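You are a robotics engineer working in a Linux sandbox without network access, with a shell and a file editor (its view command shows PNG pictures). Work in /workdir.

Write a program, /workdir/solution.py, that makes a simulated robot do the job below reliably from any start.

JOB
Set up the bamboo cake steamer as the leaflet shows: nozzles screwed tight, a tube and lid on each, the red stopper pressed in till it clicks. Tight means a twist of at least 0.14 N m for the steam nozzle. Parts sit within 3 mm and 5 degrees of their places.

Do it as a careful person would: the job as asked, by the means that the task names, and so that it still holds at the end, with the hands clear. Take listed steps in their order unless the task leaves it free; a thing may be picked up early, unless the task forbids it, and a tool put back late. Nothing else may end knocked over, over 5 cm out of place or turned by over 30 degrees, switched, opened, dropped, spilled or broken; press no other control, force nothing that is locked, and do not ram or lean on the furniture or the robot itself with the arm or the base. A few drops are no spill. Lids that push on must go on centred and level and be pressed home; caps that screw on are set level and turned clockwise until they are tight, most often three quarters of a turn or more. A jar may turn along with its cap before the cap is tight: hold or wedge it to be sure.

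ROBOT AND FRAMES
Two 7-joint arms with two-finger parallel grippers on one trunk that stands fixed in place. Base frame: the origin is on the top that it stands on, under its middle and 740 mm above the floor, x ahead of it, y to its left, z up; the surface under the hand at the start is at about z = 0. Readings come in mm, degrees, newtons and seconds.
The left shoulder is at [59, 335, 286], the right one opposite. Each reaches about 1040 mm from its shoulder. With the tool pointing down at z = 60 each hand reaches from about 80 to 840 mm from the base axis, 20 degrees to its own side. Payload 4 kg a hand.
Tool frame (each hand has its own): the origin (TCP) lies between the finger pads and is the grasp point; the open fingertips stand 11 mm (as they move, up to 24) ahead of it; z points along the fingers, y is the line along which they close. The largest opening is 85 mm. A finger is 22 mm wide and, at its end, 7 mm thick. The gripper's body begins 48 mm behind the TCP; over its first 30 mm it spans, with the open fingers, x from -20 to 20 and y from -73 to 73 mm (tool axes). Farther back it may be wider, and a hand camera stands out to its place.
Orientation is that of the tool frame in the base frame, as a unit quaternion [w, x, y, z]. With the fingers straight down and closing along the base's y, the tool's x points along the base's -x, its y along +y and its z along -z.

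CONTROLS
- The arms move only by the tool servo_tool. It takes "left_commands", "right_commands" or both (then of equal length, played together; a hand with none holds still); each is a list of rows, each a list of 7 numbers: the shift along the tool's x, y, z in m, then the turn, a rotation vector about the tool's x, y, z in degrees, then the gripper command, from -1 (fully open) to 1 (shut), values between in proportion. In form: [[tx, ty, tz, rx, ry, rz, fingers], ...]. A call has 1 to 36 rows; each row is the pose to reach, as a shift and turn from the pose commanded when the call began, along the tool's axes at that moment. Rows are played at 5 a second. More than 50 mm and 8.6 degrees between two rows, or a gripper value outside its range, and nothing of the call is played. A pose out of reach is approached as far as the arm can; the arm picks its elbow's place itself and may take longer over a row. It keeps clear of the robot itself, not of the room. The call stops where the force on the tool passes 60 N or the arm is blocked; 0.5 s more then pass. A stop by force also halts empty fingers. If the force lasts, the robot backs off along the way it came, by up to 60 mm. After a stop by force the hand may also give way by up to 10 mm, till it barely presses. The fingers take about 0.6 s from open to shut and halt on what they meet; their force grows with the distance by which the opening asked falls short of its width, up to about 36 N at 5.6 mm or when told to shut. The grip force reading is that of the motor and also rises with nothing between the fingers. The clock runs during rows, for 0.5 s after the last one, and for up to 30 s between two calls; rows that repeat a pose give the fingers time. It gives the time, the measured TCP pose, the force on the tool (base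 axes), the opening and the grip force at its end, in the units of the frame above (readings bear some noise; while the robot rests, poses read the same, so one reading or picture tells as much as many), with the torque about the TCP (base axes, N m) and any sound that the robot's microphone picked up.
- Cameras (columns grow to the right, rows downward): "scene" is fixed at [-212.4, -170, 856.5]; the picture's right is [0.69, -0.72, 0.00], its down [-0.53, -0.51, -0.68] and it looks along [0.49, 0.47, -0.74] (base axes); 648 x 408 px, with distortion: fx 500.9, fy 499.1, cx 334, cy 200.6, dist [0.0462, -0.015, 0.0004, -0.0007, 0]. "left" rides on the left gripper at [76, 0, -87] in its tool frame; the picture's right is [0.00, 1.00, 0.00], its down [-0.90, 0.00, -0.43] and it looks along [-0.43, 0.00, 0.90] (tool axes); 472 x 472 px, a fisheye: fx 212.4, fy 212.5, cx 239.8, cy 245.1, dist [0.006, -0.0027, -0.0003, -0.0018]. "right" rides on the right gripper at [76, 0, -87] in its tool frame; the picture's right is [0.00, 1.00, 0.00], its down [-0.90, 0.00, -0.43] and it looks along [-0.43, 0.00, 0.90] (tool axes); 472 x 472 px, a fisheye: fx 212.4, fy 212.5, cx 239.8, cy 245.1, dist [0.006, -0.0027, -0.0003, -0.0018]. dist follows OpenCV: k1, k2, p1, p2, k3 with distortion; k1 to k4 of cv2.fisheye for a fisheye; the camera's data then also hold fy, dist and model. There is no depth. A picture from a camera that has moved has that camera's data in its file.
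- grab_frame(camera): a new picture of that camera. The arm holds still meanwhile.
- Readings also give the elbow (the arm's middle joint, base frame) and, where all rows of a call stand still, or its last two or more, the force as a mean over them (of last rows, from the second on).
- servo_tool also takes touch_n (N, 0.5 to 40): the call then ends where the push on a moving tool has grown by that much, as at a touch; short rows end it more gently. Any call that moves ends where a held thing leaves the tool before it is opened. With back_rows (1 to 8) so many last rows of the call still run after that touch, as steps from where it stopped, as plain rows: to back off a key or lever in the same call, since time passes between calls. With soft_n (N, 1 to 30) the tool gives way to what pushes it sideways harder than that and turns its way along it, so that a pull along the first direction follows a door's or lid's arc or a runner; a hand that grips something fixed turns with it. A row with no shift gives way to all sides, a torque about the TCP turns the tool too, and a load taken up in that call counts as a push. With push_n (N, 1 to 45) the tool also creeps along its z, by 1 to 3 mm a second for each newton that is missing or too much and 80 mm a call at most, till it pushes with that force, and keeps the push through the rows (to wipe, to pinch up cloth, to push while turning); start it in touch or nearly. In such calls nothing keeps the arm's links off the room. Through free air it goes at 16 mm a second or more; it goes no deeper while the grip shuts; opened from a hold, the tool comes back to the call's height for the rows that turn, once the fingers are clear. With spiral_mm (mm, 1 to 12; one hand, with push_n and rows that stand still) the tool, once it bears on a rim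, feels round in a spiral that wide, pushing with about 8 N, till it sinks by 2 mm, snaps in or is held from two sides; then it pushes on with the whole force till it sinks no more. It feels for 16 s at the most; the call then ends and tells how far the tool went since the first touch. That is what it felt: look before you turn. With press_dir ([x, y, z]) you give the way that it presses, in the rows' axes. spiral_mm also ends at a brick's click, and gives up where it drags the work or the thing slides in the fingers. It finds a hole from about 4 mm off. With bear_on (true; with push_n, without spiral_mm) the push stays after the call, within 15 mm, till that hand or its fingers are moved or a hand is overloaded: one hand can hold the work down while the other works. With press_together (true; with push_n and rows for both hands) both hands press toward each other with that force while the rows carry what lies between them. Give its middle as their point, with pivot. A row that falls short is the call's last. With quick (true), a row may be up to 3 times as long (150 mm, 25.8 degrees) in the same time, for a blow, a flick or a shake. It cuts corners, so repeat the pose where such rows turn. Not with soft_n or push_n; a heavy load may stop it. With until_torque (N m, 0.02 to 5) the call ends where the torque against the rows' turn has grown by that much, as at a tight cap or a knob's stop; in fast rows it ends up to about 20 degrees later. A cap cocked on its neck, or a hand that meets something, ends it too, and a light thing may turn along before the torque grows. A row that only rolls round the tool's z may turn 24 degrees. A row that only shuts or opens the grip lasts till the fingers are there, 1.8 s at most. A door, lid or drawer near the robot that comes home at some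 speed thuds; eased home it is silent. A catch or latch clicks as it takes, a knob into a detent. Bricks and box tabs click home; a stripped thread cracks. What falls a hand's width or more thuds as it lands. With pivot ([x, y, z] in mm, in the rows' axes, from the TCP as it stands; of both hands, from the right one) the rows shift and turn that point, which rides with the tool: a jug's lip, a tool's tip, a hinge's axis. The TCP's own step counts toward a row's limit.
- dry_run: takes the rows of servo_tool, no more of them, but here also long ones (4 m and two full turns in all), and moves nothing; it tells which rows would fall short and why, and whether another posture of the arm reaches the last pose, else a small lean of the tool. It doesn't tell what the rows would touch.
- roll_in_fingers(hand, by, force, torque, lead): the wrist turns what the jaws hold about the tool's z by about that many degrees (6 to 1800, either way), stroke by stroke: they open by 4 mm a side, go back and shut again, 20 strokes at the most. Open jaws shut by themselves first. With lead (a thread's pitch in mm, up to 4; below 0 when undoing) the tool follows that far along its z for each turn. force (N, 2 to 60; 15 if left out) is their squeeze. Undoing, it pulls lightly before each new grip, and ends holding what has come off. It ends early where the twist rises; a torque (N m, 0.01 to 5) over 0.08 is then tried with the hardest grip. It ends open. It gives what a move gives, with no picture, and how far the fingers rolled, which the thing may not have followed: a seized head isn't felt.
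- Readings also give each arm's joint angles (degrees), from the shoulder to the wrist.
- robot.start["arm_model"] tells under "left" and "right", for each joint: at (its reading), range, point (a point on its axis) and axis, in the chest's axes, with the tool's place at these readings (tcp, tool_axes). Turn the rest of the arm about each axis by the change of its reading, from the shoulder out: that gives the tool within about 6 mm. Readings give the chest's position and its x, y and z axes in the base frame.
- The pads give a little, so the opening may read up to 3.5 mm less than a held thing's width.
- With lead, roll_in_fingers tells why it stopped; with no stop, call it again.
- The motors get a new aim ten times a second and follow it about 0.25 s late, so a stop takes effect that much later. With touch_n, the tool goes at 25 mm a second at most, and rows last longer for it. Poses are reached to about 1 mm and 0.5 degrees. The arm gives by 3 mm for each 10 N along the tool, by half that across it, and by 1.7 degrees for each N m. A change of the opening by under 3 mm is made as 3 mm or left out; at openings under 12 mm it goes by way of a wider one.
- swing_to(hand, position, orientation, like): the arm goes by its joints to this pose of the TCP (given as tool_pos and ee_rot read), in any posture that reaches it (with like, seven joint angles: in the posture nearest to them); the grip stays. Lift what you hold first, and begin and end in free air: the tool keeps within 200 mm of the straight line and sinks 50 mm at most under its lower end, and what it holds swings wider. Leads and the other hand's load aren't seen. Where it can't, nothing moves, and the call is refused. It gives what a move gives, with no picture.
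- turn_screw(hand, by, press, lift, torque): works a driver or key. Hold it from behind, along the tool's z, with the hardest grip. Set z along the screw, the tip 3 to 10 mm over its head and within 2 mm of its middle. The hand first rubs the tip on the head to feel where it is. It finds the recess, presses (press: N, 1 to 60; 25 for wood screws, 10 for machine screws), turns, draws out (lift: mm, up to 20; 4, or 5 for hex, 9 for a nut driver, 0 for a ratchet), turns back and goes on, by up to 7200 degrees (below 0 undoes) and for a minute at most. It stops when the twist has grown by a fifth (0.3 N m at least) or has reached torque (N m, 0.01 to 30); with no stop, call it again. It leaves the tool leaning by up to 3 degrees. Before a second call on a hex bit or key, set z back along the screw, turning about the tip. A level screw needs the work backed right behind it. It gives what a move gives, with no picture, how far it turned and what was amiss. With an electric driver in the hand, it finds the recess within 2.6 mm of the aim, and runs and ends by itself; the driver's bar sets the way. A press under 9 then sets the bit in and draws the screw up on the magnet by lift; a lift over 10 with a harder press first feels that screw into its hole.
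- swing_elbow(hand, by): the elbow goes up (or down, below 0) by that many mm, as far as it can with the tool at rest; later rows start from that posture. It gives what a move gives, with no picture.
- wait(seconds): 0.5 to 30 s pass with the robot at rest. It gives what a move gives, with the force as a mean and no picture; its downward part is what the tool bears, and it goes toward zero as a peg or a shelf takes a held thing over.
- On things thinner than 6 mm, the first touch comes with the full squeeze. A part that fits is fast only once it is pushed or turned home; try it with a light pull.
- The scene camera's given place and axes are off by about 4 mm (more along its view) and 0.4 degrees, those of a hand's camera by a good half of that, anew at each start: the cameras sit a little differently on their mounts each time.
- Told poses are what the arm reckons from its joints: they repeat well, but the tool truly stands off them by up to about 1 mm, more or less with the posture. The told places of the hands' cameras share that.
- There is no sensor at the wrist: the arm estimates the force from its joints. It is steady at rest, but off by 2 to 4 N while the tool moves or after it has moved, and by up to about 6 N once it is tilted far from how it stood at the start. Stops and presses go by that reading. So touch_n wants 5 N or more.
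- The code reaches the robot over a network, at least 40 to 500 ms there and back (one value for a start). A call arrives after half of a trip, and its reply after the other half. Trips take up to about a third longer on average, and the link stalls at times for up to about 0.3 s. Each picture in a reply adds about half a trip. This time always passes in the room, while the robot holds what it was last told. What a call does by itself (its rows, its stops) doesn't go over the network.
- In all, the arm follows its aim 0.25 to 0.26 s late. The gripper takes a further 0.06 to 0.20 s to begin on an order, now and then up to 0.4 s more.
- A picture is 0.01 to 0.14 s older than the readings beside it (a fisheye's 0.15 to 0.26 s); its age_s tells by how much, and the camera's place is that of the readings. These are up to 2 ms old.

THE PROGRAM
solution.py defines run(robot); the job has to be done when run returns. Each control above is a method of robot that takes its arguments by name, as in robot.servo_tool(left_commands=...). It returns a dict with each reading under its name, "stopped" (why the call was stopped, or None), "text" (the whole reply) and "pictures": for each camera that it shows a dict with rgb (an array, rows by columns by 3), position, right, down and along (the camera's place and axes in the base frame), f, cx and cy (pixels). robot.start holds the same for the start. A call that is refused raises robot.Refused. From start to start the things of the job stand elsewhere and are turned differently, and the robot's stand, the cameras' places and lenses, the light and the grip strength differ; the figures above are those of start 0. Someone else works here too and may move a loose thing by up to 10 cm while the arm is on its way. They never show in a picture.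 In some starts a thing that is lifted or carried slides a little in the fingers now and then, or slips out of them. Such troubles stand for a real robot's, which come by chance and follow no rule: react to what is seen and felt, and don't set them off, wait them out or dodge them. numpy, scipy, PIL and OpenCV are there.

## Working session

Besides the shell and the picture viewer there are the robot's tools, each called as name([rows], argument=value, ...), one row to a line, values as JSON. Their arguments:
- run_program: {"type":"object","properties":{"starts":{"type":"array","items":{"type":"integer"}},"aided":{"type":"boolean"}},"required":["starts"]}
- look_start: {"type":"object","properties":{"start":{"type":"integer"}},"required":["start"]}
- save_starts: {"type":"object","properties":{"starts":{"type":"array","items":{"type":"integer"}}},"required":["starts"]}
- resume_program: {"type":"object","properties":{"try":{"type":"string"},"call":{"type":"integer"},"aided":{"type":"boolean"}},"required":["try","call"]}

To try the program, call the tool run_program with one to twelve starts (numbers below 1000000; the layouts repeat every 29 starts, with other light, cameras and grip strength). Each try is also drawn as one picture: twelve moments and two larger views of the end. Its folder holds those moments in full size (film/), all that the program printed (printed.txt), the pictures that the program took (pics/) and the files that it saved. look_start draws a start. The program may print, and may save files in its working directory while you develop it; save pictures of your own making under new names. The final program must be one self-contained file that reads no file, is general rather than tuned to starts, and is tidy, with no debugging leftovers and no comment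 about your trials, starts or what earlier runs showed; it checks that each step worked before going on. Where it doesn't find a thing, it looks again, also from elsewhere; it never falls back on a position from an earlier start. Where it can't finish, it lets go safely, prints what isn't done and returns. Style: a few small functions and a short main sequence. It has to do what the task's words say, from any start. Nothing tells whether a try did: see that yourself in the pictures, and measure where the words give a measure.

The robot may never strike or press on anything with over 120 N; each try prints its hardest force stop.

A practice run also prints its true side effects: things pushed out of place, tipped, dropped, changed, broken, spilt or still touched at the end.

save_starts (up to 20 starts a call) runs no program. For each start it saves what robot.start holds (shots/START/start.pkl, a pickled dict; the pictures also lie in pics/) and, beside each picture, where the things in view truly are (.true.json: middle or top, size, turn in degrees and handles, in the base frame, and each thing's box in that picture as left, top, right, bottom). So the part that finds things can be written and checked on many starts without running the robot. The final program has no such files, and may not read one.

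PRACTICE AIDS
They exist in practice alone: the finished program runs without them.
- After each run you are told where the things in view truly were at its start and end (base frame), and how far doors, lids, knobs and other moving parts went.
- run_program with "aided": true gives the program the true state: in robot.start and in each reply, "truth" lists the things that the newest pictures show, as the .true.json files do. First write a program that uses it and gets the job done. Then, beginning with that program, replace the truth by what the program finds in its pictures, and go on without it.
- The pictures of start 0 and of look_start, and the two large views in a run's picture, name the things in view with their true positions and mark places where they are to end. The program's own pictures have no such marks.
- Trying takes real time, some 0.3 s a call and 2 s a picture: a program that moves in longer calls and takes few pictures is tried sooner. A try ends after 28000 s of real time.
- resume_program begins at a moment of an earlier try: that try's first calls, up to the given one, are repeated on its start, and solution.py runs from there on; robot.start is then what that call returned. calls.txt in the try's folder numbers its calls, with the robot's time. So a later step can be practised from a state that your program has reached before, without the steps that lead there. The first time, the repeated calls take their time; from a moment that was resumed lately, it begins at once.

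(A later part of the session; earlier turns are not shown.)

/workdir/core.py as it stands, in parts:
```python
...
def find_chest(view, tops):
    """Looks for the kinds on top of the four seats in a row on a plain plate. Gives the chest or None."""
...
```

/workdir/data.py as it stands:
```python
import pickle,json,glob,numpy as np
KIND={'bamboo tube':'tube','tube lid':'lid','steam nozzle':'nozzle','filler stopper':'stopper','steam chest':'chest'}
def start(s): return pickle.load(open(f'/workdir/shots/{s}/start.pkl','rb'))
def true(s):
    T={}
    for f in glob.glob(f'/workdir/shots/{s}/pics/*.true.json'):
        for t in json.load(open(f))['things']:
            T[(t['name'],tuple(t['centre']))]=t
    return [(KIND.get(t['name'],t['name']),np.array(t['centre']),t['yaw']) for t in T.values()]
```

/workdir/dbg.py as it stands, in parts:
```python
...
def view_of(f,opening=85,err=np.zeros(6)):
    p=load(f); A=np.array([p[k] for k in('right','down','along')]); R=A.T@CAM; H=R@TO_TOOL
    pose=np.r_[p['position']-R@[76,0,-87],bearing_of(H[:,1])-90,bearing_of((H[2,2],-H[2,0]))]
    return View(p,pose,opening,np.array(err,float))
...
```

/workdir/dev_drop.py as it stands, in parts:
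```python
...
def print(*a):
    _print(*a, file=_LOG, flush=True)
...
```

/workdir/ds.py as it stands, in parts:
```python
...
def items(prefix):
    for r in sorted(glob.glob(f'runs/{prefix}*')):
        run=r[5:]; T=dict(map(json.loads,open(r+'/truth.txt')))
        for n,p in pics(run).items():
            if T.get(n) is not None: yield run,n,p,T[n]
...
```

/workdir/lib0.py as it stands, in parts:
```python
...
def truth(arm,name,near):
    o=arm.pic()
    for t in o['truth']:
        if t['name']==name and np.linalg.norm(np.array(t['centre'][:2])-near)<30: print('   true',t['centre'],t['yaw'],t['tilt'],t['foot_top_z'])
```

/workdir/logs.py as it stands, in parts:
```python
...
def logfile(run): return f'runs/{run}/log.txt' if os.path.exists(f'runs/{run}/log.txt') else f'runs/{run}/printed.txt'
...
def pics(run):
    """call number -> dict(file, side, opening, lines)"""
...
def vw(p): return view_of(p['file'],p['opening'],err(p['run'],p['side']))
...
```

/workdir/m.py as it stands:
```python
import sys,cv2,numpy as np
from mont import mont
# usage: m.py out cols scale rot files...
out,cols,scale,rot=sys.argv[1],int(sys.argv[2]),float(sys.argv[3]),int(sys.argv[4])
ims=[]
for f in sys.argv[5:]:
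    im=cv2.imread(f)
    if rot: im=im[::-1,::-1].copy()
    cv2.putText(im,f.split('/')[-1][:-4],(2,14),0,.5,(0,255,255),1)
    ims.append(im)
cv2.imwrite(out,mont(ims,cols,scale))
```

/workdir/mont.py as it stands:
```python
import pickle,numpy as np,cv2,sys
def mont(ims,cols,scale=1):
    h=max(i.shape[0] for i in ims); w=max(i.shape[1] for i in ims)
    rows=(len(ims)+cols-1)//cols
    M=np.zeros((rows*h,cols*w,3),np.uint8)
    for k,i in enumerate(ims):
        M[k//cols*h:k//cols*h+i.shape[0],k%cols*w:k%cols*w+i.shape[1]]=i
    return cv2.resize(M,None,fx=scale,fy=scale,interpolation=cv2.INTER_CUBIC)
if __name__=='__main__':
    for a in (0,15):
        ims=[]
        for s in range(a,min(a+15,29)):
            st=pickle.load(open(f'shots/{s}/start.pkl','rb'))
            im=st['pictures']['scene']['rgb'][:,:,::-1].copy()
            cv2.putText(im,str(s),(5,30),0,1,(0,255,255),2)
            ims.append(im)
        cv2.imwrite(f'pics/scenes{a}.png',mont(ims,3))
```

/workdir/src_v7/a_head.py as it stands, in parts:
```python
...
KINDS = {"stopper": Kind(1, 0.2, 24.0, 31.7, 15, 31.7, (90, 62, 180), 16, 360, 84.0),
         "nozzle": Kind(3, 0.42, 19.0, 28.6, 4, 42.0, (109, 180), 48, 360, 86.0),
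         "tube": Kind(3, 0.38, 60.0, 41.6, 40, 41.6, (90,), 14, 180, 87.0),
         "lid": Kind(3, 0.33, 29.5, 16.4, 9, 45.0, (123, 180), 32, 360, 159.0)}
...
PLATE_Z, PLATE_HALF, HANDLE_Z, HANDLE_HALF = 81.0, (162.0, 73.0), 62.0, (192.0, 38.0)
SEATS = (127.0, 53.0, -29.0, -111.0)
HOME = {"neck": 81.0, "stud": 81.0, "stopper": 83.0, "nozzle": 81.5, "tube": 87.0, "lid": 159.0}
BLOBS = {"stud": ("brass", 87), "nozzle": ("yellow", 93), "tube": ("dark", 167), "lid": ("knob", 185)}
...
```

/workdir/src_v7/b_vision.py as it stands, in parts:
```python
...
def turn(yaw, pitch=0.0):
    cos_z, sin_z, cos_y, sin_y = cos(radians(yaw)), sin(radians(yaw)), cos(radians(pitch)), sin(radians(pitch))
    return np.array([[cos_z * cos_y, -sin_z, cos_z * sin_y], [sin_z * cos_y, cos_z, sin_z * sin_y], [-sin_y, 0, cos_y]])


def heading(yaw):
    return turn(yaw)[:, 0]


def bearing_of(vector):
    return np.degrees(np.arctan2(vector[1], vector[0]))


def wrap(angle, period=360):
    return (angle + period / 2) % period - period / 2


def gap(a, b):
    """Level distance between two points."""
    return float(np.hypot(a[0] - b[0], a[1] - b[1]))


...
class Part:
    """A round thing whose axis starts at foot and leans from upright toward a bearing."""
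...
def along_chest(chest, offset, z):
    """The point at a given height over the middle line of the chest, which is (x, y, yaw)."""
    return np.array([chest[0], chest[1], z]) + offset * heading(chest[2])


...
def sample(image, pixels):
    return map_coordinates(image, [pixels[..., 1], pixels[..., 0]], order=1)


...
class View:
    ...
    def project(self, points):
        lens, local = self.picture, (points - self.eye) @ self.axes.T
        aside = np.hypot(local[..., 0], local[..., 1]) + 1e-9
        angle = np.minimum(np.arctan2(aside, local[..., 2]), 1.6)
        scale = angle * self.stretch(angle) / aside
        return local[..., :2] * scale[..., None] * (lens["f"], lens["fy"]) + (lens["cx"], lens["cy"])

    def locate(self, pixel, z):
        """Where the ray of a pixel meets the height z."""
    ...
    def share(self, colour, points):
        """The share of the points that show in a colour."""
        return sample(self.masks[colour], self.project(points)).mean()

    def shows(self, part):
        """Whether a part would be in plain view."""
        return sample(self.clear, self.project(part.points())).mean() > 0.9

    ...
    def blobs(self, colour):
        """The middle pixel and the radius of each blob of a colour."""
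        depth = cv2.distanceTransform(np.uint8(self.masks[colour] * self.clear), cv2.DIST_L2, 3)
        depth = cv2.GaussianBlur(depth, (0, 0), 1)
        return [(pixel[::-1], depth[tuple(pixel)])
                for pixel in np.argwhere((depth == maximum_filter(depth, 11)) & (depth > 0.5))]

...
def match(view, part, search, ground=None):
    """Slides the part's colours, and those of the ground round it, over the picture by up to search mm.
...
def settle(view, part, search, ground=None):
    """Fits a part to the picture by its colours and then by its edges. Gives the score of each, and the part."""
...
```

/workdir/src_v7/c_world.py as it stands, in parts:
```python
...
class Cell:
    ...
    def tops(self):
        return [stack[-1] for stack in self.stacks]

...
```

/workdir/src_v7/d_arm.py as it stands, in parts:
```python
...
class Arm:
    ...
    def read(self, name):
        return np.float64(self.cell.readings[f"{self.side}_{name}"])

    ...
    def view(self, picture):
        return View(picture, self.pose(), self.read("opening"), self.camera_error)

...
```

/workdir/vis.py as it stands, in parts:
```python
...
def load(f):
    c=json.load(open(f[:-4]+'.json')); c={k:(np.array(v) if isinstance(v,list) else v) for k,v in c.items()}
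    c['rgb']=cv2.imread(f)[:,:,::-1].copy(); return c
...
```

View /tmp/a.png

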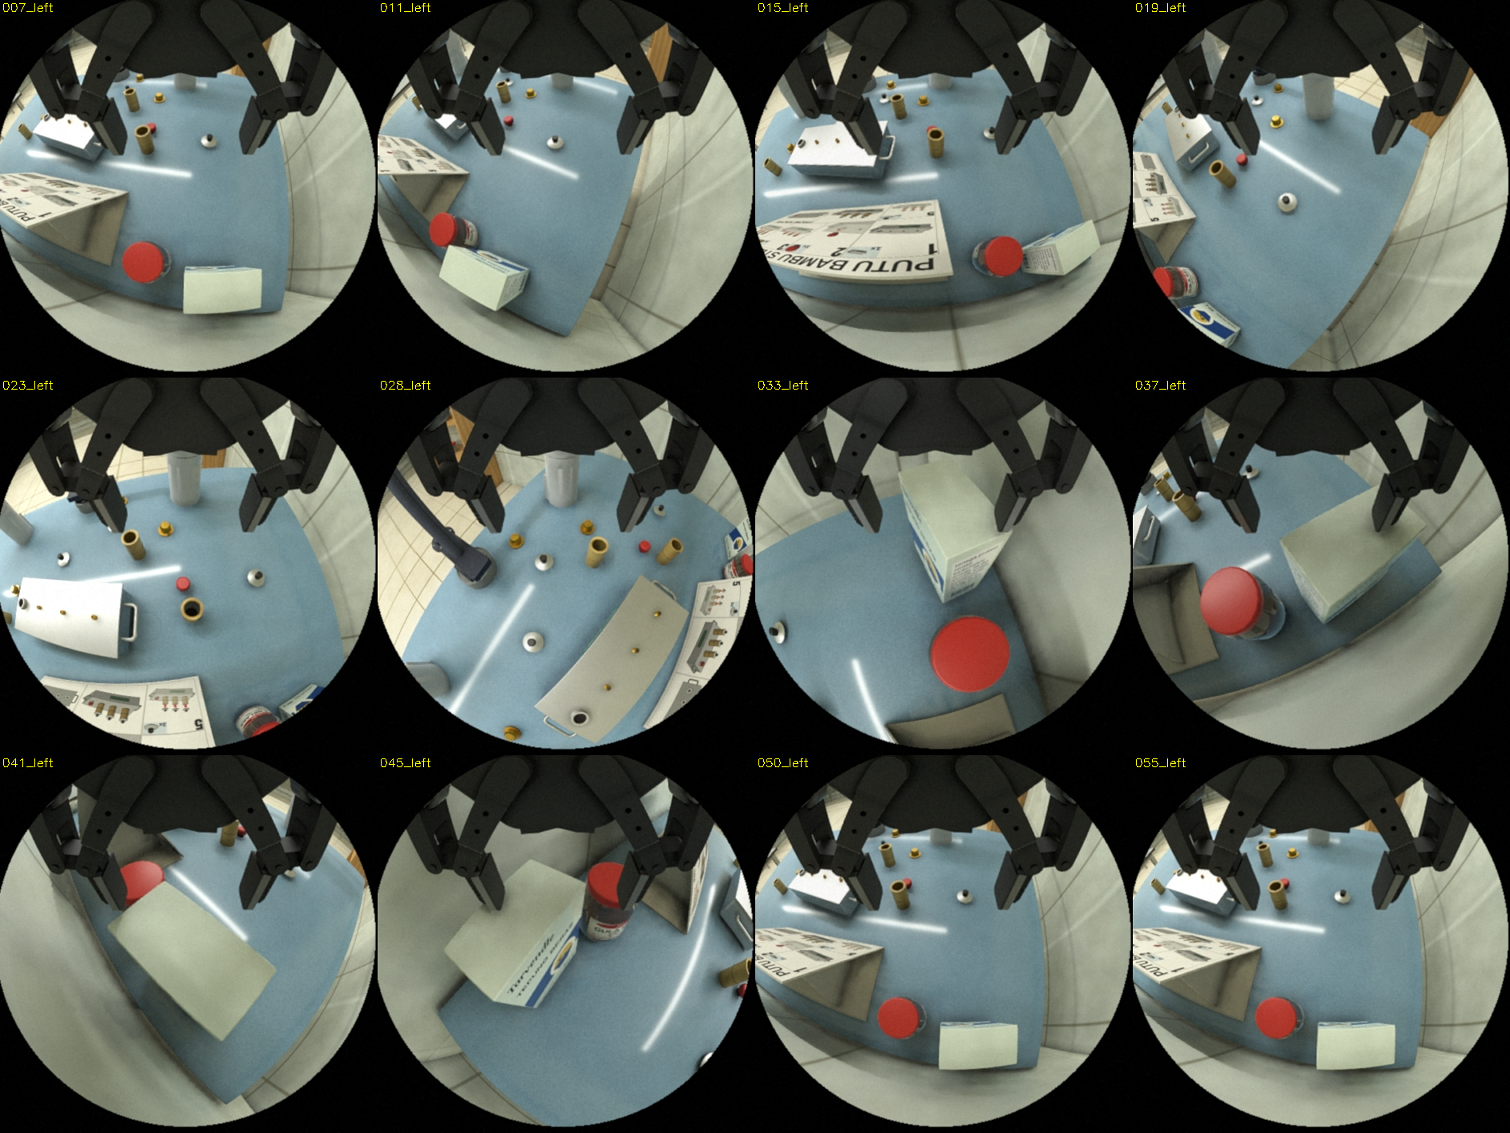

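```bash
cd /workdir && cat core.py data.py vis.py | head -60; cat > t36.py <<'E'
from dbg import *
import glob
for f in sorted(glob.glob('runs/021_start210/pics/0[0-3]*_[lr]*.png')):
    v=view_of(f); print(f[-14:], np.round(v.pose), find_chest(v,['neck','stud','stud','stud']))
E
python t36.py; python m.py /tmp/a.png 2 1.5 1 runs/021_start210/pics/000_left.png runs/021_start210/pics/000_right.png
```

```text
"""Sets up the bamboo cake steamer in the leaflet's order: stopper, nozzles, tubes, lids.

Lengths are in mm and angles in degrees. A hand's own frame has x toward its camera, y along the closing
line and z toward the wrist. Its pose is [x, y, z, yaw, pitch]: yaw is the bearing of the camera side,
and pitch leans the hand about the closing line (above 0 with the camera side down).
"""
from collections import namedtuple
from functools import lru_cache
from itertools import islice, product
from math import cos, radians, sin

import cv2
import numpy as np
from scipy.ndimage import map_coordinates, maximum_filter
from scipy.optimize import least_squares
from scipy.spatial.transform import Rotation

# Every part is round: a stack of bands (lower height, its radius, upper height, its radius, colour).
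BANDS = {
    "stopper": [(0, 8, 3, 10.2, "dark"), (3, 10.2, 11.7, 10.2, "dark"), (11.7, 15.3, 26, 15.3, "red"),
                (26, 15.3, 29, 12.2, "red")],
    "nozzle": [(0, 20.5, 5, 20.5, "yellow"), (5, 13.7, 21, 13.7, "yellow"), (21, 13.7, 27, 10.5, "yellow")],
    "tube": [(-0.1, 14.8, -0.1, 14.8, "dark"), (0, 20.5, 80, 20.5, "bamboo"), (80.1, 14.8, 80.1, 14.8, "dark")],
    "lid": [(0, 12, 9, 12, "steel"), (9, 22.5, 10.3, 22.5, "steel"), (10.3, 22.5, 16.5, 7.5, "steel"),
            (16.5, 7.5, 34, 7.5, "knob")],
    "stud": [(0, 5, 10, 5, "brass"), (10, 5, 12, 3.5, "brass")],
    "neck": [(11.5, 11, 11.5, 11, "dark")],
}

# For each loose kind: how many there are; the least score at which it counts as seen; the height and width
# of its grip when it stands, and when it has fallen; the other leans at which it can rest; the lean from
# which it rights itself; the turn after which it is alike end for end; and the height of its foot when it
# is just set on its seat.
Kind = namedtuple("Kind", "count seen grip width waist girth rests rights period set_on")
KINDS = {"stopper": Kind(1, 0.2, 24.0, 31.7, 15, 31.7, (90, 62, 180), 16, 360, 84.0),
         "nozzle": Kind(3, 0.42, 19.0, 28.6, 4, 42.0, (109, 180), 48, 360, 86.0),
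         "tube": Kind(3, 0.38, 60.0, 41.6, 40, 41.6, (90,), 14, 180, 87.0),
         "lid": Kind(3, 0.33, 29.5, 16.4, 9, 45.0, (123, 180), 32, 360, 159.0)}

# The chest: its top plate, its seats along it (the filler neck, then three studs), the height of each
# thing's foot when it is home, and the colour and height of the blob by which each shows from afar.
PLATE_Z, PLATE_HALF, HANDLE_Z, HANDLE_HALF = 81.0, (162.0, 73.0), 62.0, (192.0, 38.0)
SEATS = (127.0, 53.0, -29.0, -111.0)
HOME = {"neck": 81.0, "stud": 81.0, "stopper": 83.0, "nozzle": 81.5, "tube": 87.0, "lid": 159.0}
BLOBS = {"stud": ("brass", 87), "nozzle": ("yellow", 93), "tube": ("dark", 167), "lid": ("knob", 185)}

# The robot: upper arm, forearm, wrist to TCP, and its stand as (x, y, yaw, half length, half width, rim, top).
UPPER_ARM, FOREARM, HAND = 420.8, 314.4, 309.5
STAND = [(-13, 0, 0, 87, 25, 0, 105), (0, 0, 0, 0, 0, 50, 85), (-40, 0, 0, 40, 0, 25, 900)]
TO_TOOL = np.diag([1.0, -1.0, -1.0])

# How far a hand can pitch either way with its fingertips on the table: at best, and nearly anywhere.
PITCH_RANGE, EASY_PITCH = (-58, 43), (-22, 43)

# Places on the table where a part might be put down, and points round such a place.
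SPOTS = np.array(list(product(range(120, 601, 30), range(-600, 601, 30), [0.0])))
RING = np.array([(45 * np.cos(angle), 45 * np.sin(angle), 0) for angle in np.radians(range(0, 360, 20))])

# The nozzles' thread pitch, and the twist (N m) to which they are screwed.
LEAD, TIGHT = 1.5, 0.25
s/000_left.png [ 544.  455.  284. -180.    0.] [715.61613723 441.09933534 -80.27678873]
/000_right.png [ 375.  -39.  318. -180.    0.] [ 387.32724505  -19.9483187  -100.43553853]
s/007_left.png [611. 426. 311.  10.   0.] None
s/011_left.png [564. 573. 310.  25.   0.] None
s/015_left.png [617. 270. 310.  -6.   0.] None
s/019_left.png [362. 542. 300.  35.   0.] None
s/023_left.png [383. 274. 300. -10.   0.] [389.8627184  -16.16804327 -99.79816783]
s/028_left.png [225.  46. 300. -60.   1.] [388.49827121 -15.75156172 -99.67552176]
s/033_left.png [ 711.  471.  176. -108.   -0.] None
s/037_left.png [710. 471. 175. -28.   0.] None
```

View /tmp/a.png

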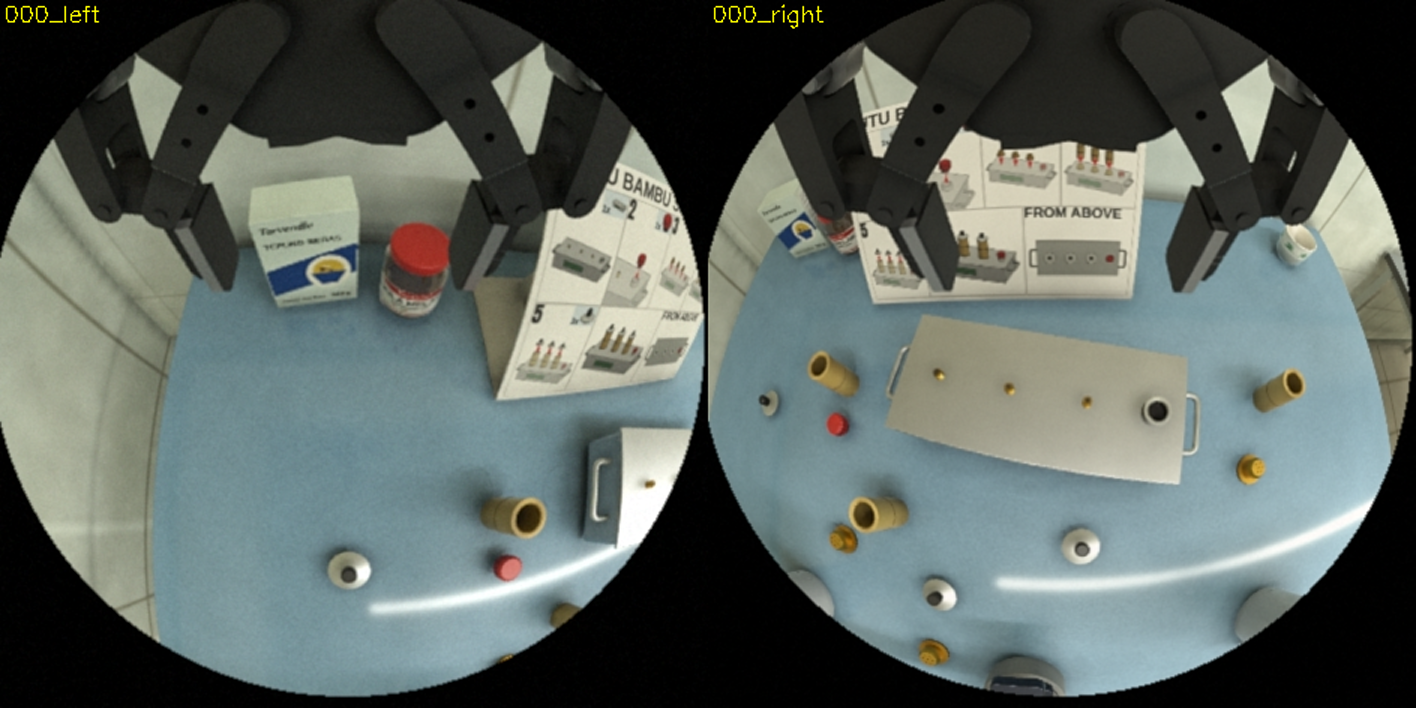

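save_starts(starts=[1000,1001,1002,1003,1004,1005,1006,1007,1008,1009,1010,1011,1012,1013,1014,1015,1016,1017,1018,1019])

```text
shots/1000: start.pkl, pics/000_scene.true.json, pics/000_right.true.json, pics/000_left.true.json
shots/1001: start.pkl, pics/000_scene.true.json, pics/000_right.true.json, pics/000_left.true.json
shots/1002: start.pkl, pics/000_scene.true.json, pics/000_right.true.json, pics/000_left.true.json
shots/1003: start.pkl, pics/000_scene.true.json, pics/000_right.true.json, pics/000_left.true.json
shots/1004: start.pkl, pics/000_scene.true.json, pics/000_right.true.json, pics/000_left.true.json
shots/1005: start.pkl, pics/000_scene.true.json, pics/000_right.true.json, pics/000_left.true.json
shots/1006: start.pkl, pics/000_scene.true.json, pics/000_right.true.json, pics/000_left.true.json
shots/1007: start.pkl, pics/000_scene.true.json, pics/000_right.true.json, pics/000_left.true.json
shots/1008: start.pkl, pics/000_scene.true.json, pics/000_right.true.json, pics/000_left.true.json
shots/1009: start.pkl, pics/000_scene.true.json, pics/000_right.true.json, pics/000_left.true.json
shots/1010: start.pkl, pics/000_scene.true.json, pics/000_right.true.json, pics/000_left.true.json
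shots/1011: start.pkl, pics/000_scene.true.json, pics/000_right.true.json, pics/000_left.true.json
shots/1012: start.pkl, pics/000_scene.true.json, pics/000_right.true.json, pics/000_left.true.json
shots/1013: start.pkl, pics/000_scene.true.json, pics/000_right.true.json, pics/000_left.true.json
shots/1014: start.pkl, pics/000_scene.true.json, pics/000_right.true.json, pics/000_left.true.json
shots/1015: start.pkl, pics/000_scene.true.json, pics/000_right.true.json, pics/000_left.true.json
shots/1016: start.pkl, pics/000_scene.true.json, pics/000_right.true.json, pics/000_left.true.json
shots/1017: start.pkl, pics/000_scene.true.json, pics/000_right.true.json, pics/000_left.true.json
shots/1018: start.pkl, pics/000_scene.true.json, pics/000_right.true.json, pics/000_left.true.json
shots/1019: start.pkl, pics/000_scene.true.json, pics/000_right.true.json, pics/000_left.true.json
```

```bash
cd /workdir && cat data.py; cat vis.py | head -30; cat build.sh; cat src/dev.py 2>/dev/null || cat dev.py; ls shots | tr '\n' ' '; nproc; ls runs | tr '\n' ' '
```

```text
import pickle,json,glob,numpy as np
KIND={'bamboo tube':'tube','tube lid':'lid','steam nozzle':'nozzle','filler stopper':'stopper','steam chest':'chest'}
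def start(s): return pickle.load(open(f'/workdir/shots/{s}/start.pkl','rb'))
def true(s):
    T={}
    for f in glob.glob(f'/workdir/shots/{s}/pics/*.true.json'):
        for t in json.load(open(f))['things']:
            T[(t['name'],tuple(t['centre']))]=t
    return [(KIND.get(t['name'],t['name']),np.array(t['centre']),t['yaw']) for t in T.values()]
import numpy as np,cv2,json
def load(f):
    c=json.load(open(f[:-4]+'.json')); c={k:(np.array(v) if isinstance(v,list) else v) for k,v in c.items()}
    c['rgb']=cv2.imread(f)[:,:,::-1].copy(); return c
def axes(c): return np.array([c['right'],c['down'],c['along']])
def project(c,P):
    q=(np.asarray(P,float)-c['position'])@axes(c).T
    r=np.hypot(q[...,0],q[...,1])+1e-9; t=np.arctan2(r,q[...,2]); k=c['dist']; t2=t*t
    d=t*(1+t2*(k[0]+t2*(k[1]+t2*(k[2]+t2*k[3]))))/r
    return np.stack([c['f']*d*q[...,0]+c['cx'],c['fy']*d*q[...,1]+c['cy']],-1)
def rays(c,uv):
    uv=np.asarray(uv,float); x=(uv[...,0]-c['cx'])/c['f']; y=(uv[...,1]-c['cy'])/c['fy']; d=np.hypot(x,y)+1e-9; t=d.copy(); k=c['dist']
    for _ in range(6):
        t2=t*t; t=d/(1+t2*(k[0]+t2*(k[1]+t2*(k[2]+t2*k[3]))))
    return np.stack([np.sin(t)*x/d,np.sin(t)*y/d,np.cos(t)],-1)@axes(c)
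def plane(c,o,u,v,a,b,res,interp=cv2.INTER_CUBIC):
    A,B=np.meshgrid(np.arange(-a,a+1e-6,res),np.arange(-b,b+1e-6,res))
    uv=project(c,np.array(o)+A[...,None]*np.array(u)+B[...,None]*np.array(v)).astype(np.float32)
    return cv2.remap(c['rgb'],uv[...,0],uv[...,1],interp)
def tri(cs,uvs):
    A=np.zeros((3,3));b=np.zeros(3)
    for c,uv in zip(cs,uvs):
        d=rays(c,uv);M=np.eye(3)-np.outer(d,d);A+=M;b+=M@c['position']
    return np.linalg.solve(A,b)
#!/bin/bash
# build.sh [dev file]  -> solution.py
cd /workdir; cat src/[a-z]_*.py > core.py; cp core.py solution.py; [ -n "$1" ] && cat $1 >> solution.py; python3 -m py_compile solution.py


# ======================= dev hooks
import time as _time, traceback as _tb
np.set_printoptions(precision=1, suppress=True, linewidth=200)
import json as _json
_TR = open('truth.txt', 'w')
_LOG = open('log.txt', 'w')
_print = print
def print(*a):
    _print(*a, file=_LOG, flush=True)
_BASE = {'stopped', 'text', 'clock', 'pictures', 'truth', 'chest position', 'chest axes'}
_S = dict(n=0, t0=_time.time(), truth=None)
_NAME = {'tube': 'bamboo tube', 'lid': 'tube lid', 'nozzle': 'steam nozzle', 'stopper': 'filler stopper'}
_call = Cell.call
def _dcall(self, control, **kw):
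    _S['n'] += 1
    if _S['n'] > 1100 or self.readings['clock'] > 2600: raise SystemExit('budget')
    r = _call(self, control, **kw)
    side = kw.get('hand') or kw.get('camera') or ('left' if 'left_commands' in kw else 'right')
    if control == 'grab_frame':
        _S['truth'] = r.get('truth'); print(f"  #{_S['n']} pic {side}", *[f"ODD {t['name']} {t['centre']} tilt {t['tilt']}" for t in _S['truth'] or [] if t['tilt'] > 8 and t['name'] in _NAME.values() and t['centre'][2] < 106]); _TR.write(_json.dumps([_S['n'], _S['truth']]) + '\n'); _TR.flush()
    elif control != 'wait':
        arm = self.arms[side == 'right']
        ex = {k: v for k, v in r.items() if k not in _BASE and not k.startswith(('left_', 'right_', 'stopped in')) and 'joints allow' not in k}
        opt = {k: (len(v) if k.endswith('commands') else v) for k, v in kw.items() if k not in ('hand', 'position', 'orientation', 'like')}
        print(f"  #{_S['n']} {r['clock']} {side[0]} {control[:7]} {' '.join(f'{k[:5]}={v}' for k, v in opt.items())} {arm.pose()} F{arm.read('contact_force')} Tz{arm.read('wrist_torque')[2]:.2f} o{arm.read('opening')} J{arm.read('joint angles').round().astype(int)} {'TOUCH' if 'changed by as much' in (r['stopped'] or '') else (r['stopped'] or '')[:110]} {ex or ''}")
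    return r
Cell.call = _dcall
def _true(kind, at):
    for t in _S['truth'] or []:
        if t['name'] == _NAME.get(kind) and gap(t['centre'], at) < 30: return f"true {t['centre']} tilt {t['tilt']} z {t['foot_top_z']}"
    return ''
_fit_edges, _match, _sight = fit_edges, match, sight
def fit_edges(*a):
    r = _fit_edges(*a); _S['fe'] = r; return r
def match(*a):
    r = _match(*a); _S['m'] = r[0]; return r
def sight(view, part, *a):
    r = _sight(view, part, *a)
    print(f"    sight {part.kind} at {part.middle} score {_S['m']:.2f} q {_S['fe'][1]:.2f} ->", r and (r.middle - part.middle), r and (r.lean, round(r.bearing)), _true(part.kind, part.middle))
    return r
def _wrapf(name, show):
    f = globals()[name]
    def g(*a):
        t = _time.process_time(); r = f(*a); print(f"    {name}: {show(r, *a)} cpu {_time.process_time() - t:.1f}"); return r
    globals()[name] = g
_wrapf('slide', lambda r, arm, view: f"slid {r:.1f} values {_S['fe'][0]} q {_S['fe'][1]:.2f} held {arm.held.foot} {arm.held.lean:.0f} model {arm.held.carried(view.pose).middle} {_true(arm.held.kind, view.pose)}")
_wrapf('calibrate', lambda r, arm: f"{arm.side} err {arm.camera_error.round(2).tolist()} chest {arm.cell.chest}")
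_wrapf('choose', lambda r, *a: f"{r[0].kind} {r[0].middle} lean {r[0].lean} b {r[0].bearing:.0f} {r[1].side} held lean {r[2].lean} pose {r[3]}")
_wrapf('find_parts', lambda r, *a: [(p.kind, *p.middle[:2].round().astype(int).tolist(), *([p.lean, p.bearing] if p.lean else [])) for p in r])
_wrapf('resting_place', lambda r, *a: f'{r[0].middle} lean {r[0].lean} {r[0].bearing} pose {r[1]}')
_wrapf('insert', lambda r, *a: r)
_fit = fit
def fit(cell, kind, seat):
    print(f"== {kind} seat {seat} clock {cell.readings['clock']} real {_time.time() - _S['t0']:.0f}"); return _fit(cell, kind, seat)
_run = run
def run(robot):
    _S.update(n=0, t0=_time.time())
    try: _run(robot)
    except (Exception, SystemExit): print(_tb.format_exc()); _print(_tb.format_exc()[-600:])
    print('calls', _S['n'], 'real', round(_time.time() - _S['t0']))
0 1 10 1000 1001 1002 1003 1004 1005 1006 1007 1008 1009 1010 1011 1012 1013 1014 1015 1016 1017 1018 1019 11 12 13 14 15 16 17 18 19 2 20 21 22 23 24 25 26 27 28 3 4 5 6 7 8 9 2
003_start0 004_start24 005_start24 006_start24 007_start24 008_start24 009_start24 010_start24 011_start24 012_start24 012_start3 013_start29 013_start30 013_start31 013_start34 013_start35 013_start37 013_start38 013_start41 013_start45 013_start50 013_start54 013_start56 014_start35 014_start50 014_start54 014_start56 014_start62 014_start68 015_start11 015_start13 015_start14 015_start15 015_start17 015_start18 015_start19 015_start35 015_start50 015_start54 015_start56 015_start7 016_start20 016_start22 016_start23 016_start26 016_start28 016_start50 016_start60 016_start67 017_start100 017_start101 017_start102 017_start103 017_start104 017_start105 017_start106 017_start107 017_start108 017_start109 017_start110 017_start111 018_start112 018_start113 018_start114 018_start116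 018_start117 018_start118 018_start20 018_start23 018_start28 018_start67 019_start141 019_start142 019_start143 019_start144 019_start145 019_start146 019_start147 019_start148 019_start149 019_start150 019_start151 019_start152 020_start113 020_start116 020_start153 020_start154 020_start155 020_start156 020_start157 020_start28 021_start200 021_start201 021_start202 021_start203 021_start204 021_start205 021_start206 021_start207 021_start208 021_start209 021_start210 021_start211 
```

```bash
cd /workdir && cat > t37.py <<'E'
from dbg import *
import glob,pickle,sys,re
from multiprocessing import Pool
def true_chest(s):
    return next(np.r_[c[:2],y] for k,c,y in true(s%29) if k=='chest')
def hyps(view,tops):
    first, last = ([view.locate(seed, z) for seed, _ in view.blobs(colour)] for colour, z in map(BLOBS.get, tops[1::2]))
    length = np.linspace(-145, 145, 12)
    plate, beyond, end = (np.array(list(product(xs, ys, [0]))) for xs, ys in ((length, (-55, 55)), (length, (-100, 100)), ((128, 140), (-55, -40, 40, 55))))
    out=[]
    for a, b in product(first, last):
        if abs(gap(a, b) - (SEATS[1] - SEATS[3])) < 8:
            chest = np.r_[((a + b) / 2 - SEATS[2] * heading(bearing_of(a - b)))[:2], bearing_of(a - b)]
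            centre, axes = along_chest(chest, 0, PLATE_Z), turn(chest[2])
            s1 = view.share("steel", centre + plate @ axes.T)
            s2 = view.share("steel", centre + end @ axes.T)
            s3 = view.share("table", centre + beyond @ axes.T)
            score=s1**2*(s2>.5)*min(s3/.25,1); ms=[]
            for offset, kind in zip(SEATS, tops):
                if score > .12:
                    ms.append(match(view, Part(kind, along_chest(chest, offset, HOME[kind])), 6)[0]); score*=ms[-1]
            if score>.12:
                qs=[settle(view, Part(kind, along_chest(chest, offset, HOME[kind])), 6)[1] for offset, kind in zip(SEATS, tops)]
                side=[view.share("table", centre + beyond[i::2] @ axes.T) for i in (0,1)]
                g=np.log(sample(view.layers[1],view.project(centre+plate@axes.T))+6).reshape(12,2)
                rough=np.abs(np.diff(g,axis=0)).mean()
                out.append(dict(chest=chest,score=score,s=(s1,s2,s3),ms=ms,qs=qs,side=side,rough=rough,dist=gap(centre,view.eye),h=view.eye[2],clear=sample(view.clear,view.project(centre+plate@axes.T)).mean()))
    return out
def job(a):
    f,s=a; v=view_of(f); T=true_chest(s)
    H=hyps(v,['neck','stud','stud','stud'])
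    for h in H: h.update(f=f,ok=gap(h['chest'],T)<15 and abs(wrap(h['chest'][2]-T[2]))<6)
    return f,H
if __name__=='__main__':
    J=[(f,int(f.split('/')[1])) for f in glob.glob('shots/*/pics/000_[lr]*.png')]
    for d in glob.glob('runs/01[3-9]*')+glob.glob('runs/02*'):
        s=int(d.split('start')[1]); fs=sorted(glob.glob(d+'/pics/*_[lr]*.png'),key=lambda f:int(f.split('/')[-1].split('_')[0]))
        J+=[(f,s) for f in fs[:9]]
    try: R=pickle.load(open('hyps.pkl','rb'))
    except Exception: R={}
    with Pool(2) as p: R.update(p.map(job,[j for j in J if j[0] not in R]))
    pickle.dump(R,open('hyps.pkl','wb')); print(len(R))
E
time python t37.py
cat > t38.py <<'E'
import pickle,numpy as np
np.set_printoptions(precision=2,suppress=True,linewidth=200)
R=pickle.load(open('hyps.pkl','rb'))
T=[max((h for h in H if h['ok']),key=lambda h:h['score']) for H in R.values() if any(h['ok'] for h in H)]
F=[h for H in R.values() for h in H if not h['ok']]
print(len(T),len(F))
for n,g in dict(score=lambda h:h['score'],q=lambda h:np.mean(h['qs']),qmin=lambda h:min(h['qs']),rough=lambda h:h['rough'],s1=lambda h:h['s'][0],s3=lambda h:h['s'][2],side=lambda h:min(h['side']),dist=lambda h:h['dist'],clear=lambda h:h['clear']).items():
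    print(n,np.percentile([g(h) for h in T],[0,1,5,25,50,75,95,100]),np.percentile([g(h) for h in F],[0,5,50,95,100]))
for h in sorted(F,key=lambda h:-h['score'])[:15]: print(h['f'][-38:],h['chest'].round(),round(h['score'],2),np.array(h['s']),np.array(h['ms']),np.array(h['qs']),np.array(h['side']),round(h['rough'],2),round(h['dist']),round(h['clear'],2))
E
python t38.py
```

```text
926
686 296
score [0.2  0.3  0.47 0.82 0.91 0.96 1.   1.  ] [0.12 0.12 0.16 0.27 0.83]
q [0.55 0.64 0.71 0.85 0.9  0.95 0.97 0.98] [0.27 0.52 0.66 0.78 0.84]
qmin [0.   0.   0.   0.72 0.82 0.92 0.95 0.97] [0.   0.   0.31 0.58 0.64]
rough [0.   0.01 0.01 0.02 0.03 0.09 0.18 0.24] [0.02 0.04 0.09 0.23 0.3 ]
s1 [0.54 0.74 0.88 0.96 1.   1.   1.   1.  ] [0.5  0.73 0.88 0.96 1.  ]
s3 [0.38 0.42 0.5  0.67 0.79 0.88 1.   1.  ] [0.11 0.32 0.75 0.96 1.  ]
side [0.   0.   0.08 0.42 0.67 0.83 1.   1.  ] [0.   0.   0.59 0.92 1.  ]
dist [  4.93  17.81  39.41  78.17 109.11 181.69 381.37 516.61] [ 24.66  33.05 111.32 260.61 663.56]
clear [0.5  0.62 0.76 0.92 0.98 1.   1.   1.  ] [0.71 0.87 0.96 1.   1.  ]
runs/016_start22/pics/028_left.png [441.  93.  66.] 0.83 [0.92 0.75 0.67] [0.99 1.   1.   1.  ] [0.   0.74 0.81 0.95] [0.42 0.92] 0.11 100 0.96
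runs/017_start107/pics/011_left.png [469.  31.  98.] 0.47 [0.75 1.   0.75] [1.   0.98 1.   0.85] [0.   0.8  0.94 0.61] [0.83 0.67] 0.09 150 1.0
runs/017_start107/pics/011_left.png [469.  31.  99.] 0.43 [0.75 1.   0.74] [1.   0.98 1.   0.79] [0.   0.81 0.94 0.65] [0.77 0.7 ] 0.09 150 1.0
runs/020_start155/pics/000_left.png [547.  66. -81.] 0.42 [0.96 0.62 0.3 ] [1.   0.85 0.82 0.67] [0.   0.84 0.38 0.9 ] [0.59 0.  ] 0.14 277 0.92
runs/021_start210/pics/000_left.png [716. 441. -80.] 0.42 [0.77 0.82 0.42] [1.   1.   0.81 0.88] [0.   0.77 0.48 0.4 ] [0.83 0.  ] 0.18 249 0.88
runs/018_start23/pics/023_left.png [ 369. -196.  -73.] 0.37 [0.83 0.75 0.79] [1.   1.   0.78 0.67] [0.   0.97 0.96 0.44] [0.83 0.75] 0.08 107 0.96
runs/020_start155/pics/000_left.png [546.  66. -82.] 0.35 [0.96 0.59 0.29] [1.   0.81 0.61 0.76] [0.   0.84 0.38 0.8 ] [0.58 0.  ] 0.15 275 0.92
runs/016_start23/pics/024_left.png [ 369. -196.  -73.] 0.33 [0.83 0.75 0.75] [1.   1.   0.75 0.64] [0.   0.97 0.94 0.43] [0.75 0.75] 0.08 107 0.96
runs/017_start110/pics/028_left.png [ 378. -190.  -81.] 0.32 [0.71 0.75 0.88] [0.84 1.   1.   0.77] [0.   0.97 0.84 0.41] [0.75 1.  ] 0.13 103 0.9
runs/018_start116/pics/018_left.png [374. 263.  81.] 0.31 [0.96 1.   0.83] [0.36 1.   1.   0.93] [0.46 0.93 0.94 0.38] [0.92 0.75] 0.06 118 0.96
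runs/020_start116/pics/018_left.png [373. 263.  81.] 0.29 [0.96 1.   0.83] [0.36 1.   0.97 0.92] [0.41 0.93 0.93 0.39] [0.92 0.75] 0.07 118 0.96
runs/016_start28/pics/032_left.png [424. -10. -88.] 0.28 [0.83 1.   0.58] [0.46 1.   0.98 0.9 ] [0.   0.96 0.94 0.52] [0.67 0.5 ] 0.09 109 0.9
runs/017_start103/pics/025_left.png [ 469.   95. -110.] 0.28 [0.79 1.   0.71] [0.47 1.   1.   0.94] [0.46 0.96 0.95 0.63] [0.83 0.59] 0.12 166 1.0
shots/1017/pics/000_left.png [598. 278. -86.] 0.28 [0.95 0.84 0.18] [0.92 0.96 0.58 0.84] [0.   0.83 0.45 0.87] [0.36 0.  ] 0.12 221 0.96
runs/013_start45/pics/011_left.png [ 475.   96. -118.] 0.28 [0.83 1.   0.7 ] [0.45 1.   0.99 0.89] [0.43 0.96 0.96 0.57] [0.83 0.56] 0.23 163 1.0
real	1m7.984s
user	2m8.311s
sys	0m2.851s
```

```bash
cd /workdir && cat drop.py; cat edit.py; cat chk.py; cat ev.py; cat seg.py; head -c 900 runs/019_start141/truth.txt
```

```text
# ======================= forced drops and aim errors
_D = dict(rng=None, armed=False, plan=None, n={}, bad=set(), off=0)
_pick = pick
def pick(cell, kind, seat):
    if _D['rng'] is None:
        _D['rng'] = rng = np.random.default_rng(int(cell.robot.start['pictures']['left']['rgb'].sum()))
        _D['plan'] = {('stopper', int(rng.integers(0, 2))), ('nozzle', int(rng.integers(1, 3))), ('nozzle', int(rng.integers(3, 5))), ('tube', int(rng.integers(1, 3))), ('tube', int(rng.integers(3, 5))), ('lid', int(rng.integers(1, 4)))}
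    arm = _pick(cell, kind, seat)
    if abs(arm.held.lean) < 14:
        _D['n'][kind] = _D['n'].get(kind, 0) + 1
        _D['armed'] = (kind, _D['n'][kind]) in _D['plan']
    return arm
_call2 = Cell.call
def _dropcall(self, control, **kw):
    key = self.working.side + '_commands'
    if _D['armed'] and control == 'servo_tool' and key in kw and len(kw[key]) >= 6 and self.working.held:
        _D['armed'] = False
        rows = kw[key]; k = int(_D['rng'].integers(2, max(3, min(len(rows) - 3, 8))))
        rows = [r[:6] + [r[6] if i < k else -1] for i, r in enumerate(rows[:k + 5])]
        print('DROP', self.working.held.kind)
        _call2(self, control, **{key: rows})
        r = dict(_call2(self, control, **{key: [[0, 0, 0, 0, 0, 0, 1]]})); r['stopped'] = 'dropped'
        return r
    if control == 'servo_tool' and kw.get('touch_n') == 7 and _D['rng'].random() < _OFFSET:
        a = _D['rng'].uniform(0, 6.28); d = [0.0028 * np.cos(a), 0.0028 * np.sin(a), 0, 0, 0, 0, 0]; print('OFFSET', self.working.held.kind)
        _call2(self, control, **{key: [[*d[:6], 1]]})
    return _call2(self, control, **kw)
Cell.call = _dropcall
_OFFSET = 0.0
_persist = persist
def persist(cell, step, *a):
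    if step is fit and a[1] in _D['bad']:
        cell.done.add(a); return True
    ok = _persist(cell, step, *a)
    if step is fit and not ok:
        print('FAILED', *a); _print('FAILED', *a); _D['bad'].add(a[1]); cell.done.add(a)
        if cell.working.held: _persist(cell, stand_back)
        return True
    return ok
def edit(p,*pairs):
    s=open(p).read()
    for a,b in pairs:
        assert s.count(a)==1,(p,a,s.count(a)); s=s.replace(a,b)
    open(p,'w').write(s)
def between(p,a,b):
    s=open(p).read(); i=s.index(a); return s[i:s.index(b,i)]
import sys,glob,re
# natural-run digest: setbacks per start
for r in sorted(glob.glob(f'runs/{sys.argv[1]}*')):
    f=r+'/log.txt' if glob.glob(r+'/log.txt') else r+'/printed.txt'
    L=[l.strip() for l in open(f) if re.match(r'(fit|look_round|inspect|stand_back|Traceback|Not done|\w+Error)',l)]
    print(r[5:],'; '.join(l.replace('fit ','').replace('it needs a new grip','regrip').replace('is not in the fingers','lost') for l in L)[:300])
import sys,re,json,glob,numpy as np
N={'bamboo tube':'tube','tube lid':'lid','steam nozzle':'nozzle','filler stopper':'stopper'}
def nums(s): return [round(float(x)) for x in re.findall(r'-?\d+\.?\d*',s)]
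only=sys.argv[2] if len(sys.argv)>2 else None; lim=int(sys.argv[3]) if len(sys.argv)>3 else 420
for r in sorted(glob.glob(f'runs/{sys.argv[1]}*')):
    T={n:t for n,t in map(json.loads,open(r+'/truth.txt'))}; print(r[5:]); step=None; ev=[]; odd=False; want=None
    def flush():
        if odd and (not only or step.split()[0] in only): s=' '.join(ev); print('  ',step,s[:lim]+('...'+s[-30:] if len(s)>lim else ''))
    for l in open(r+'/log.txt'):
        if l.startswith('== '):
            s=' '.join(l.split()[1:4:2])
            if s!=step: flush(); step,ev,odd,seen=s,[],False,None
            continue
        if step is None: continue
        kind=step.split()[0]; e=None
        if l.startswith('DROP'): e='DROP'; odd=True
        elif l.startswith('OFFSET'): e='OFF'; odd=True
        elif l.startswith('FAILED'): e='FAILED'; odd=True
        elif m:=re.match(r'\s+#(\d+) pic',l):
            o=[(*map(round,t['centre']),t['tilt']) for t in T.get(int(m[1])) or [] if N.get(t['name'])==kind and t['centre'][2]<110 and (t['tilt']>15)]
            if o and o!=seen: e='T'+str(o).replace(' ','')[1:-1]; seen=o; odd=True; e=f'#{m[1]}'+e
        elif m:=re.search(r'choose: \w+ (\[.*?\]) lean (\S+) b (\S+) (\w)\w+ held lean (\S+) pose (\[.*?\])',l):
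            p=nums(m[1]); e=f"c{p[0]},{p[1]}{'^'*(p[2]>70)}"+(f"/L{m[2][:-2]}{m[4]}h{m[5]}" if float(m[2]) else m[4])
        elif 'sight' in l and '-> None' in l: e='x'
        elif m:=re.search(r'resting_place: (\[.*?\]) lean (\S+)',l): e=f"put{nums(m[1])[0]},{nums(m[1])[1]}L{m[2][:-2]}"
        elif m:=re.search(r'(\S+) touch=6 .* o(\S+) J',l): e=f'o{m[2]}' if ev and ev[-1].startswith('put') else None
        elif 'spira' in l: e='SPIRAL'; odd=True
        elif 'insert: True' in l: e='IN'
        elif m:=re.match(r'fit .* - (.*)',l):
            e={'it needs':'|','the arm does':'|NOGO','not in the':'|LOST','not as it':'|UNSEEN','met something on':'|BUMP','fingers met':'|MET'}
            e=next((v for k,v in e.items() if k in m[1]),'|'+m[1]); odd|=e!='|'
        if e and not (ev[-2:-1]==[e] and e[0]=='c' ) and ev[-1:]!=[e]: ev.append(e)
    flush()
import sys,re
run,a,b=sys.argv[1],int(sys.argv[2]),int(sys.argv[3]); n=0
for l in open(f'runs/{run}/log.txt'):
    m=re.match(r'\s+#(\d+)',l); n=int(m[1]) if m else n
    if a<=n<=b and 'find_parts' not in l:
        l=re.sub(r' +',' ',re.sub(r' Tz\S+|servo_t| cpu \S+|left_=|right=','',l.rstrip())).replace('[ ','[').replace(' ]',']')
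        print(l[:int(sys.argv[4]) if len(sys.argv)>4 else 200])
[5, [{"name": "steam chest", "centre": [293.0, 536.0, 48.0], "size": [389.0, 146.0, 95.0], "yaw": -117.0, "tilt": 0, "foot_top_z": [0.0, 95.0]}, {"name": "bamboo tube", "centre": [286.0, 35.0, 40.0], "size": [42.0, 42.0, 80.0], "yaw": -177.0, "tilt": 0, "foot_top_z": [0.0, 80.0]}, {"name": "tube lid", "centre": [538.0, 471.0, 17.0], "size": [45.0, 45.0, 34.0], "yaw": -132.0, "tilt": 0, "foot_top_z": [0.0, 34.0]}, {"name": "bamboo tube", "centre": [108.0, 78.0, 40.0], "size": [42.0, 42.0, 80.0], "yaw": -47.0, "tilt": 0, "foot_top_z": [0.0, 80.0]}, {"name": "tube lid", "centre": [404.0, 352.0, 17.0], "size": [45.0, 45.0, 34.0], "yaw": -64.0, "tilt": 0, "foot_top_z": [0.0, 34.0]}, {"name": "bamboo tube", "centre": [589.0, 422.0, 40.0], "size": [42.0, 42.0, 80.0], "yaw": 95.0, "tilt": 0, "foot_top_z": [0.0, 80.0]}, {"name": "tube lid", "centre": [87.0, 190.0, 17.0], "size": [45.0, 45.0, 34.0
```

```bash
cd /workdir && cat > t39.py <<'E'
from logs import *
import pickle,sys
from multiprocessing import Pool
N={'bamboo tube':'tube','tube lid':'lid','steam nozzle':'nozzle','filler stopper':'stopper'}
NEXT={"neck": "stopper", "stud": "nozzle", "nozzle": "tube", "tube": "lid"}
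def job(run):
    T={n:t for n,t in map(json.loads,open(f'runs/{run}/truth.txt'))}; out=[]
    m=re.findall(r'calibrate: .* chest \[(.*?)\]',open(logfile(run)).read()); chest=np.array(m[-1].split(),float)
    stacks=[['neck'],['stud'],['stud'],['stud']]; cur=None; P=pics(run); held=False
    for line in open(logfile(run)):
        if m:=re.match(r'== (\w+) seat (\d)',line): cur=(m[1],int(m[2]))
        elif 'insert: True' in line: stacks[cur[1]].append(cur[0])
        elif (m:=re.match(r'\s+#(\d+) pic',line)) and cur and int(m[1]) in P:
            p=P[int(m[1])]; v=vw(p); held=any(l.startswith('slide') for l in p['lines'])
            for seat,st in enumerate(stacks):
                for kind,there in ((st[-1],1),(NEXT.get(st[-1]),0)):
                    if kind in KINDS:
                        part=Part(kind,along_chest(chest,SEATS[seat],HOME[kind] if there else KINDS[kind].set_on))
                        if v.shows(part):
                            s,q,e=settle(v,part,6); out.append((run,int(m[1]),kind,there,held,s,q,gap(e.middle,part.middle),np.linalg.norm(part.middle-v.eye),seat))
    return out
if __name__=='__main__':
    runs=[r[5:] for r in sorted(glob.glob('runs/019*'))]
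    with Pool(2) as p: R=sum(p.map(job,runs),[])
    pickle.dump(R,open('seatcheck.pkl','wb'))
E
time python t39.py; cat > t40.py <<'E'
import pickle,numpy as np
np.set_printoptions(precision=2,suppress=True,linewidth=200)
R=pickle.load(open('seatcheck.pkl','rb'))
for kind in ('stopper','nozzle','tube','lid'):
    for there in (1,0):
        for held in (0,1):
            A=np.array([r[5:9] for r in R if r[2:5]==(kind,there,held) and r[8]<330])
            if len(A): print(kind,there,held,len(A),'score',np.percentile(A[:,0],[0,5,50,95,100]),'q',np.percentile(A[:,1],[0,5,50,95,100]),'prod',np.percentile(A[:,0]*A[:,1],[0,1,5,50,95,100]),'pass',np.mean((A[:,0]>.3)&(A[:,1]>.35)).round(2))
E
python t40.py
```

```text
stopper 1 0 116 score [0.45 0.73 0.98 1.   1.  ] q [0.46 0.61 0.9  0.96 0.99] prod [0.27 0.33 0.48 0.87 0.95 0.99] pass 1.0
stopper 1 1 59 score [0.   0.   0.98 1.   1.  ] q [0.3  0.37 0.84 0.93 0.96] prod [0.   0.   0.   0.83 0.93 0.96] pass 0.88
stopper 0 1 12 score [0. 0. 0. 0. 0.] q [0.04 0.06 0.13 0.25 0.25] prod [0. 0. 0. 0. 0. 0.] pass 0.0
nozzle 1 0 106 score [0.67 0.89 1.   1.   1.  ] q [0.43 0.69 0.92 0.97 0.99] prod [0.29 0.31 0.63 0.92 0.97 0.99] pass 1.0
nozzle 1 1 89 score [0.99 1.   1.   1.   1.  ] q [0.1  0.29 0.94 0.99 0.99] prod [0.1  0.13 0.29 0.94 0.99 0.99] pass 0.94
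nozzle 0 0 46 score [0.06 0.07 0.1  0.14 0.15] q [0.   0.   0.   0.12 0.15] prod [0.   0.   0.   0.   0.01 0.02] pass 0.0
nozzle 0 1 59 score [0.02 0.07 0.08 0.11 0.13] q [0.   0.   0.   0.   0.37] prod [0.   0.   0.   0.   0.   0.01] pass 0.0
tube 1 0 85 score [0.94 0.97 0.99 1.   1.  ] q [0.74 0.75 0.83 0.89 0.91] prod [0.73 0.73 0.74 0.82 0.88 0.9 ] pass 1.0
tube 1 1 85 score [0.95 0.97 0.99 1.   1.  ] q [0.71 0.75 0.82 0.88 0.92] prod [0.7  0.71 0.75 0.81 0.87 0.91] pass 1.0
tube 0 0 70 score [-0.    0.    0.02  0.63  0.86] q [0.   0.04 0.13 0.33 0.38] prod [-0.   -0.    0.    0.    0.21  0.32] pass 0.04
tube 0 1 49 score [0.   0.06 0.29 0.57 1.  ] q [0.06 0.1  0.14 0.26 0.29] prod [0.   0.   0.01 0.04 0.14 0.18] pass 0.0
lid 1 0 158 score [0.64 0.82 0.98 1.   1.  ] q [0.35 0.51 0.64 0.77 0.85] prod [0.35 0.44 0.5  0.62 0.75 0.83] pass 1.0
lid 1 1 30 score [0.82 0.86 0.98 1.   1.  ] q [0.51 0.52 0.61 0.71 0.82] prod [0.5  0.5  0.52 0.59 0.7  0.8 ] pass 1.0
lid 0 0 80 score [-0.   -0.    0.    0.01  0.04] q [0.13 0.18 0.26 0.39 0.73] prod [-0.   -0.   -0.    0.    0.    0.01] pass 0.0
lid 0 1 81 score [-0.    0.    0.    0.01  0.02] q [0.14 0.18 0.24 0.35 0.51] prod [-0. -0.  0.  0.  0.  0.] pass 0.0
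real	0m18.548s
user	0m35.715s
sys	0m0.506s
```

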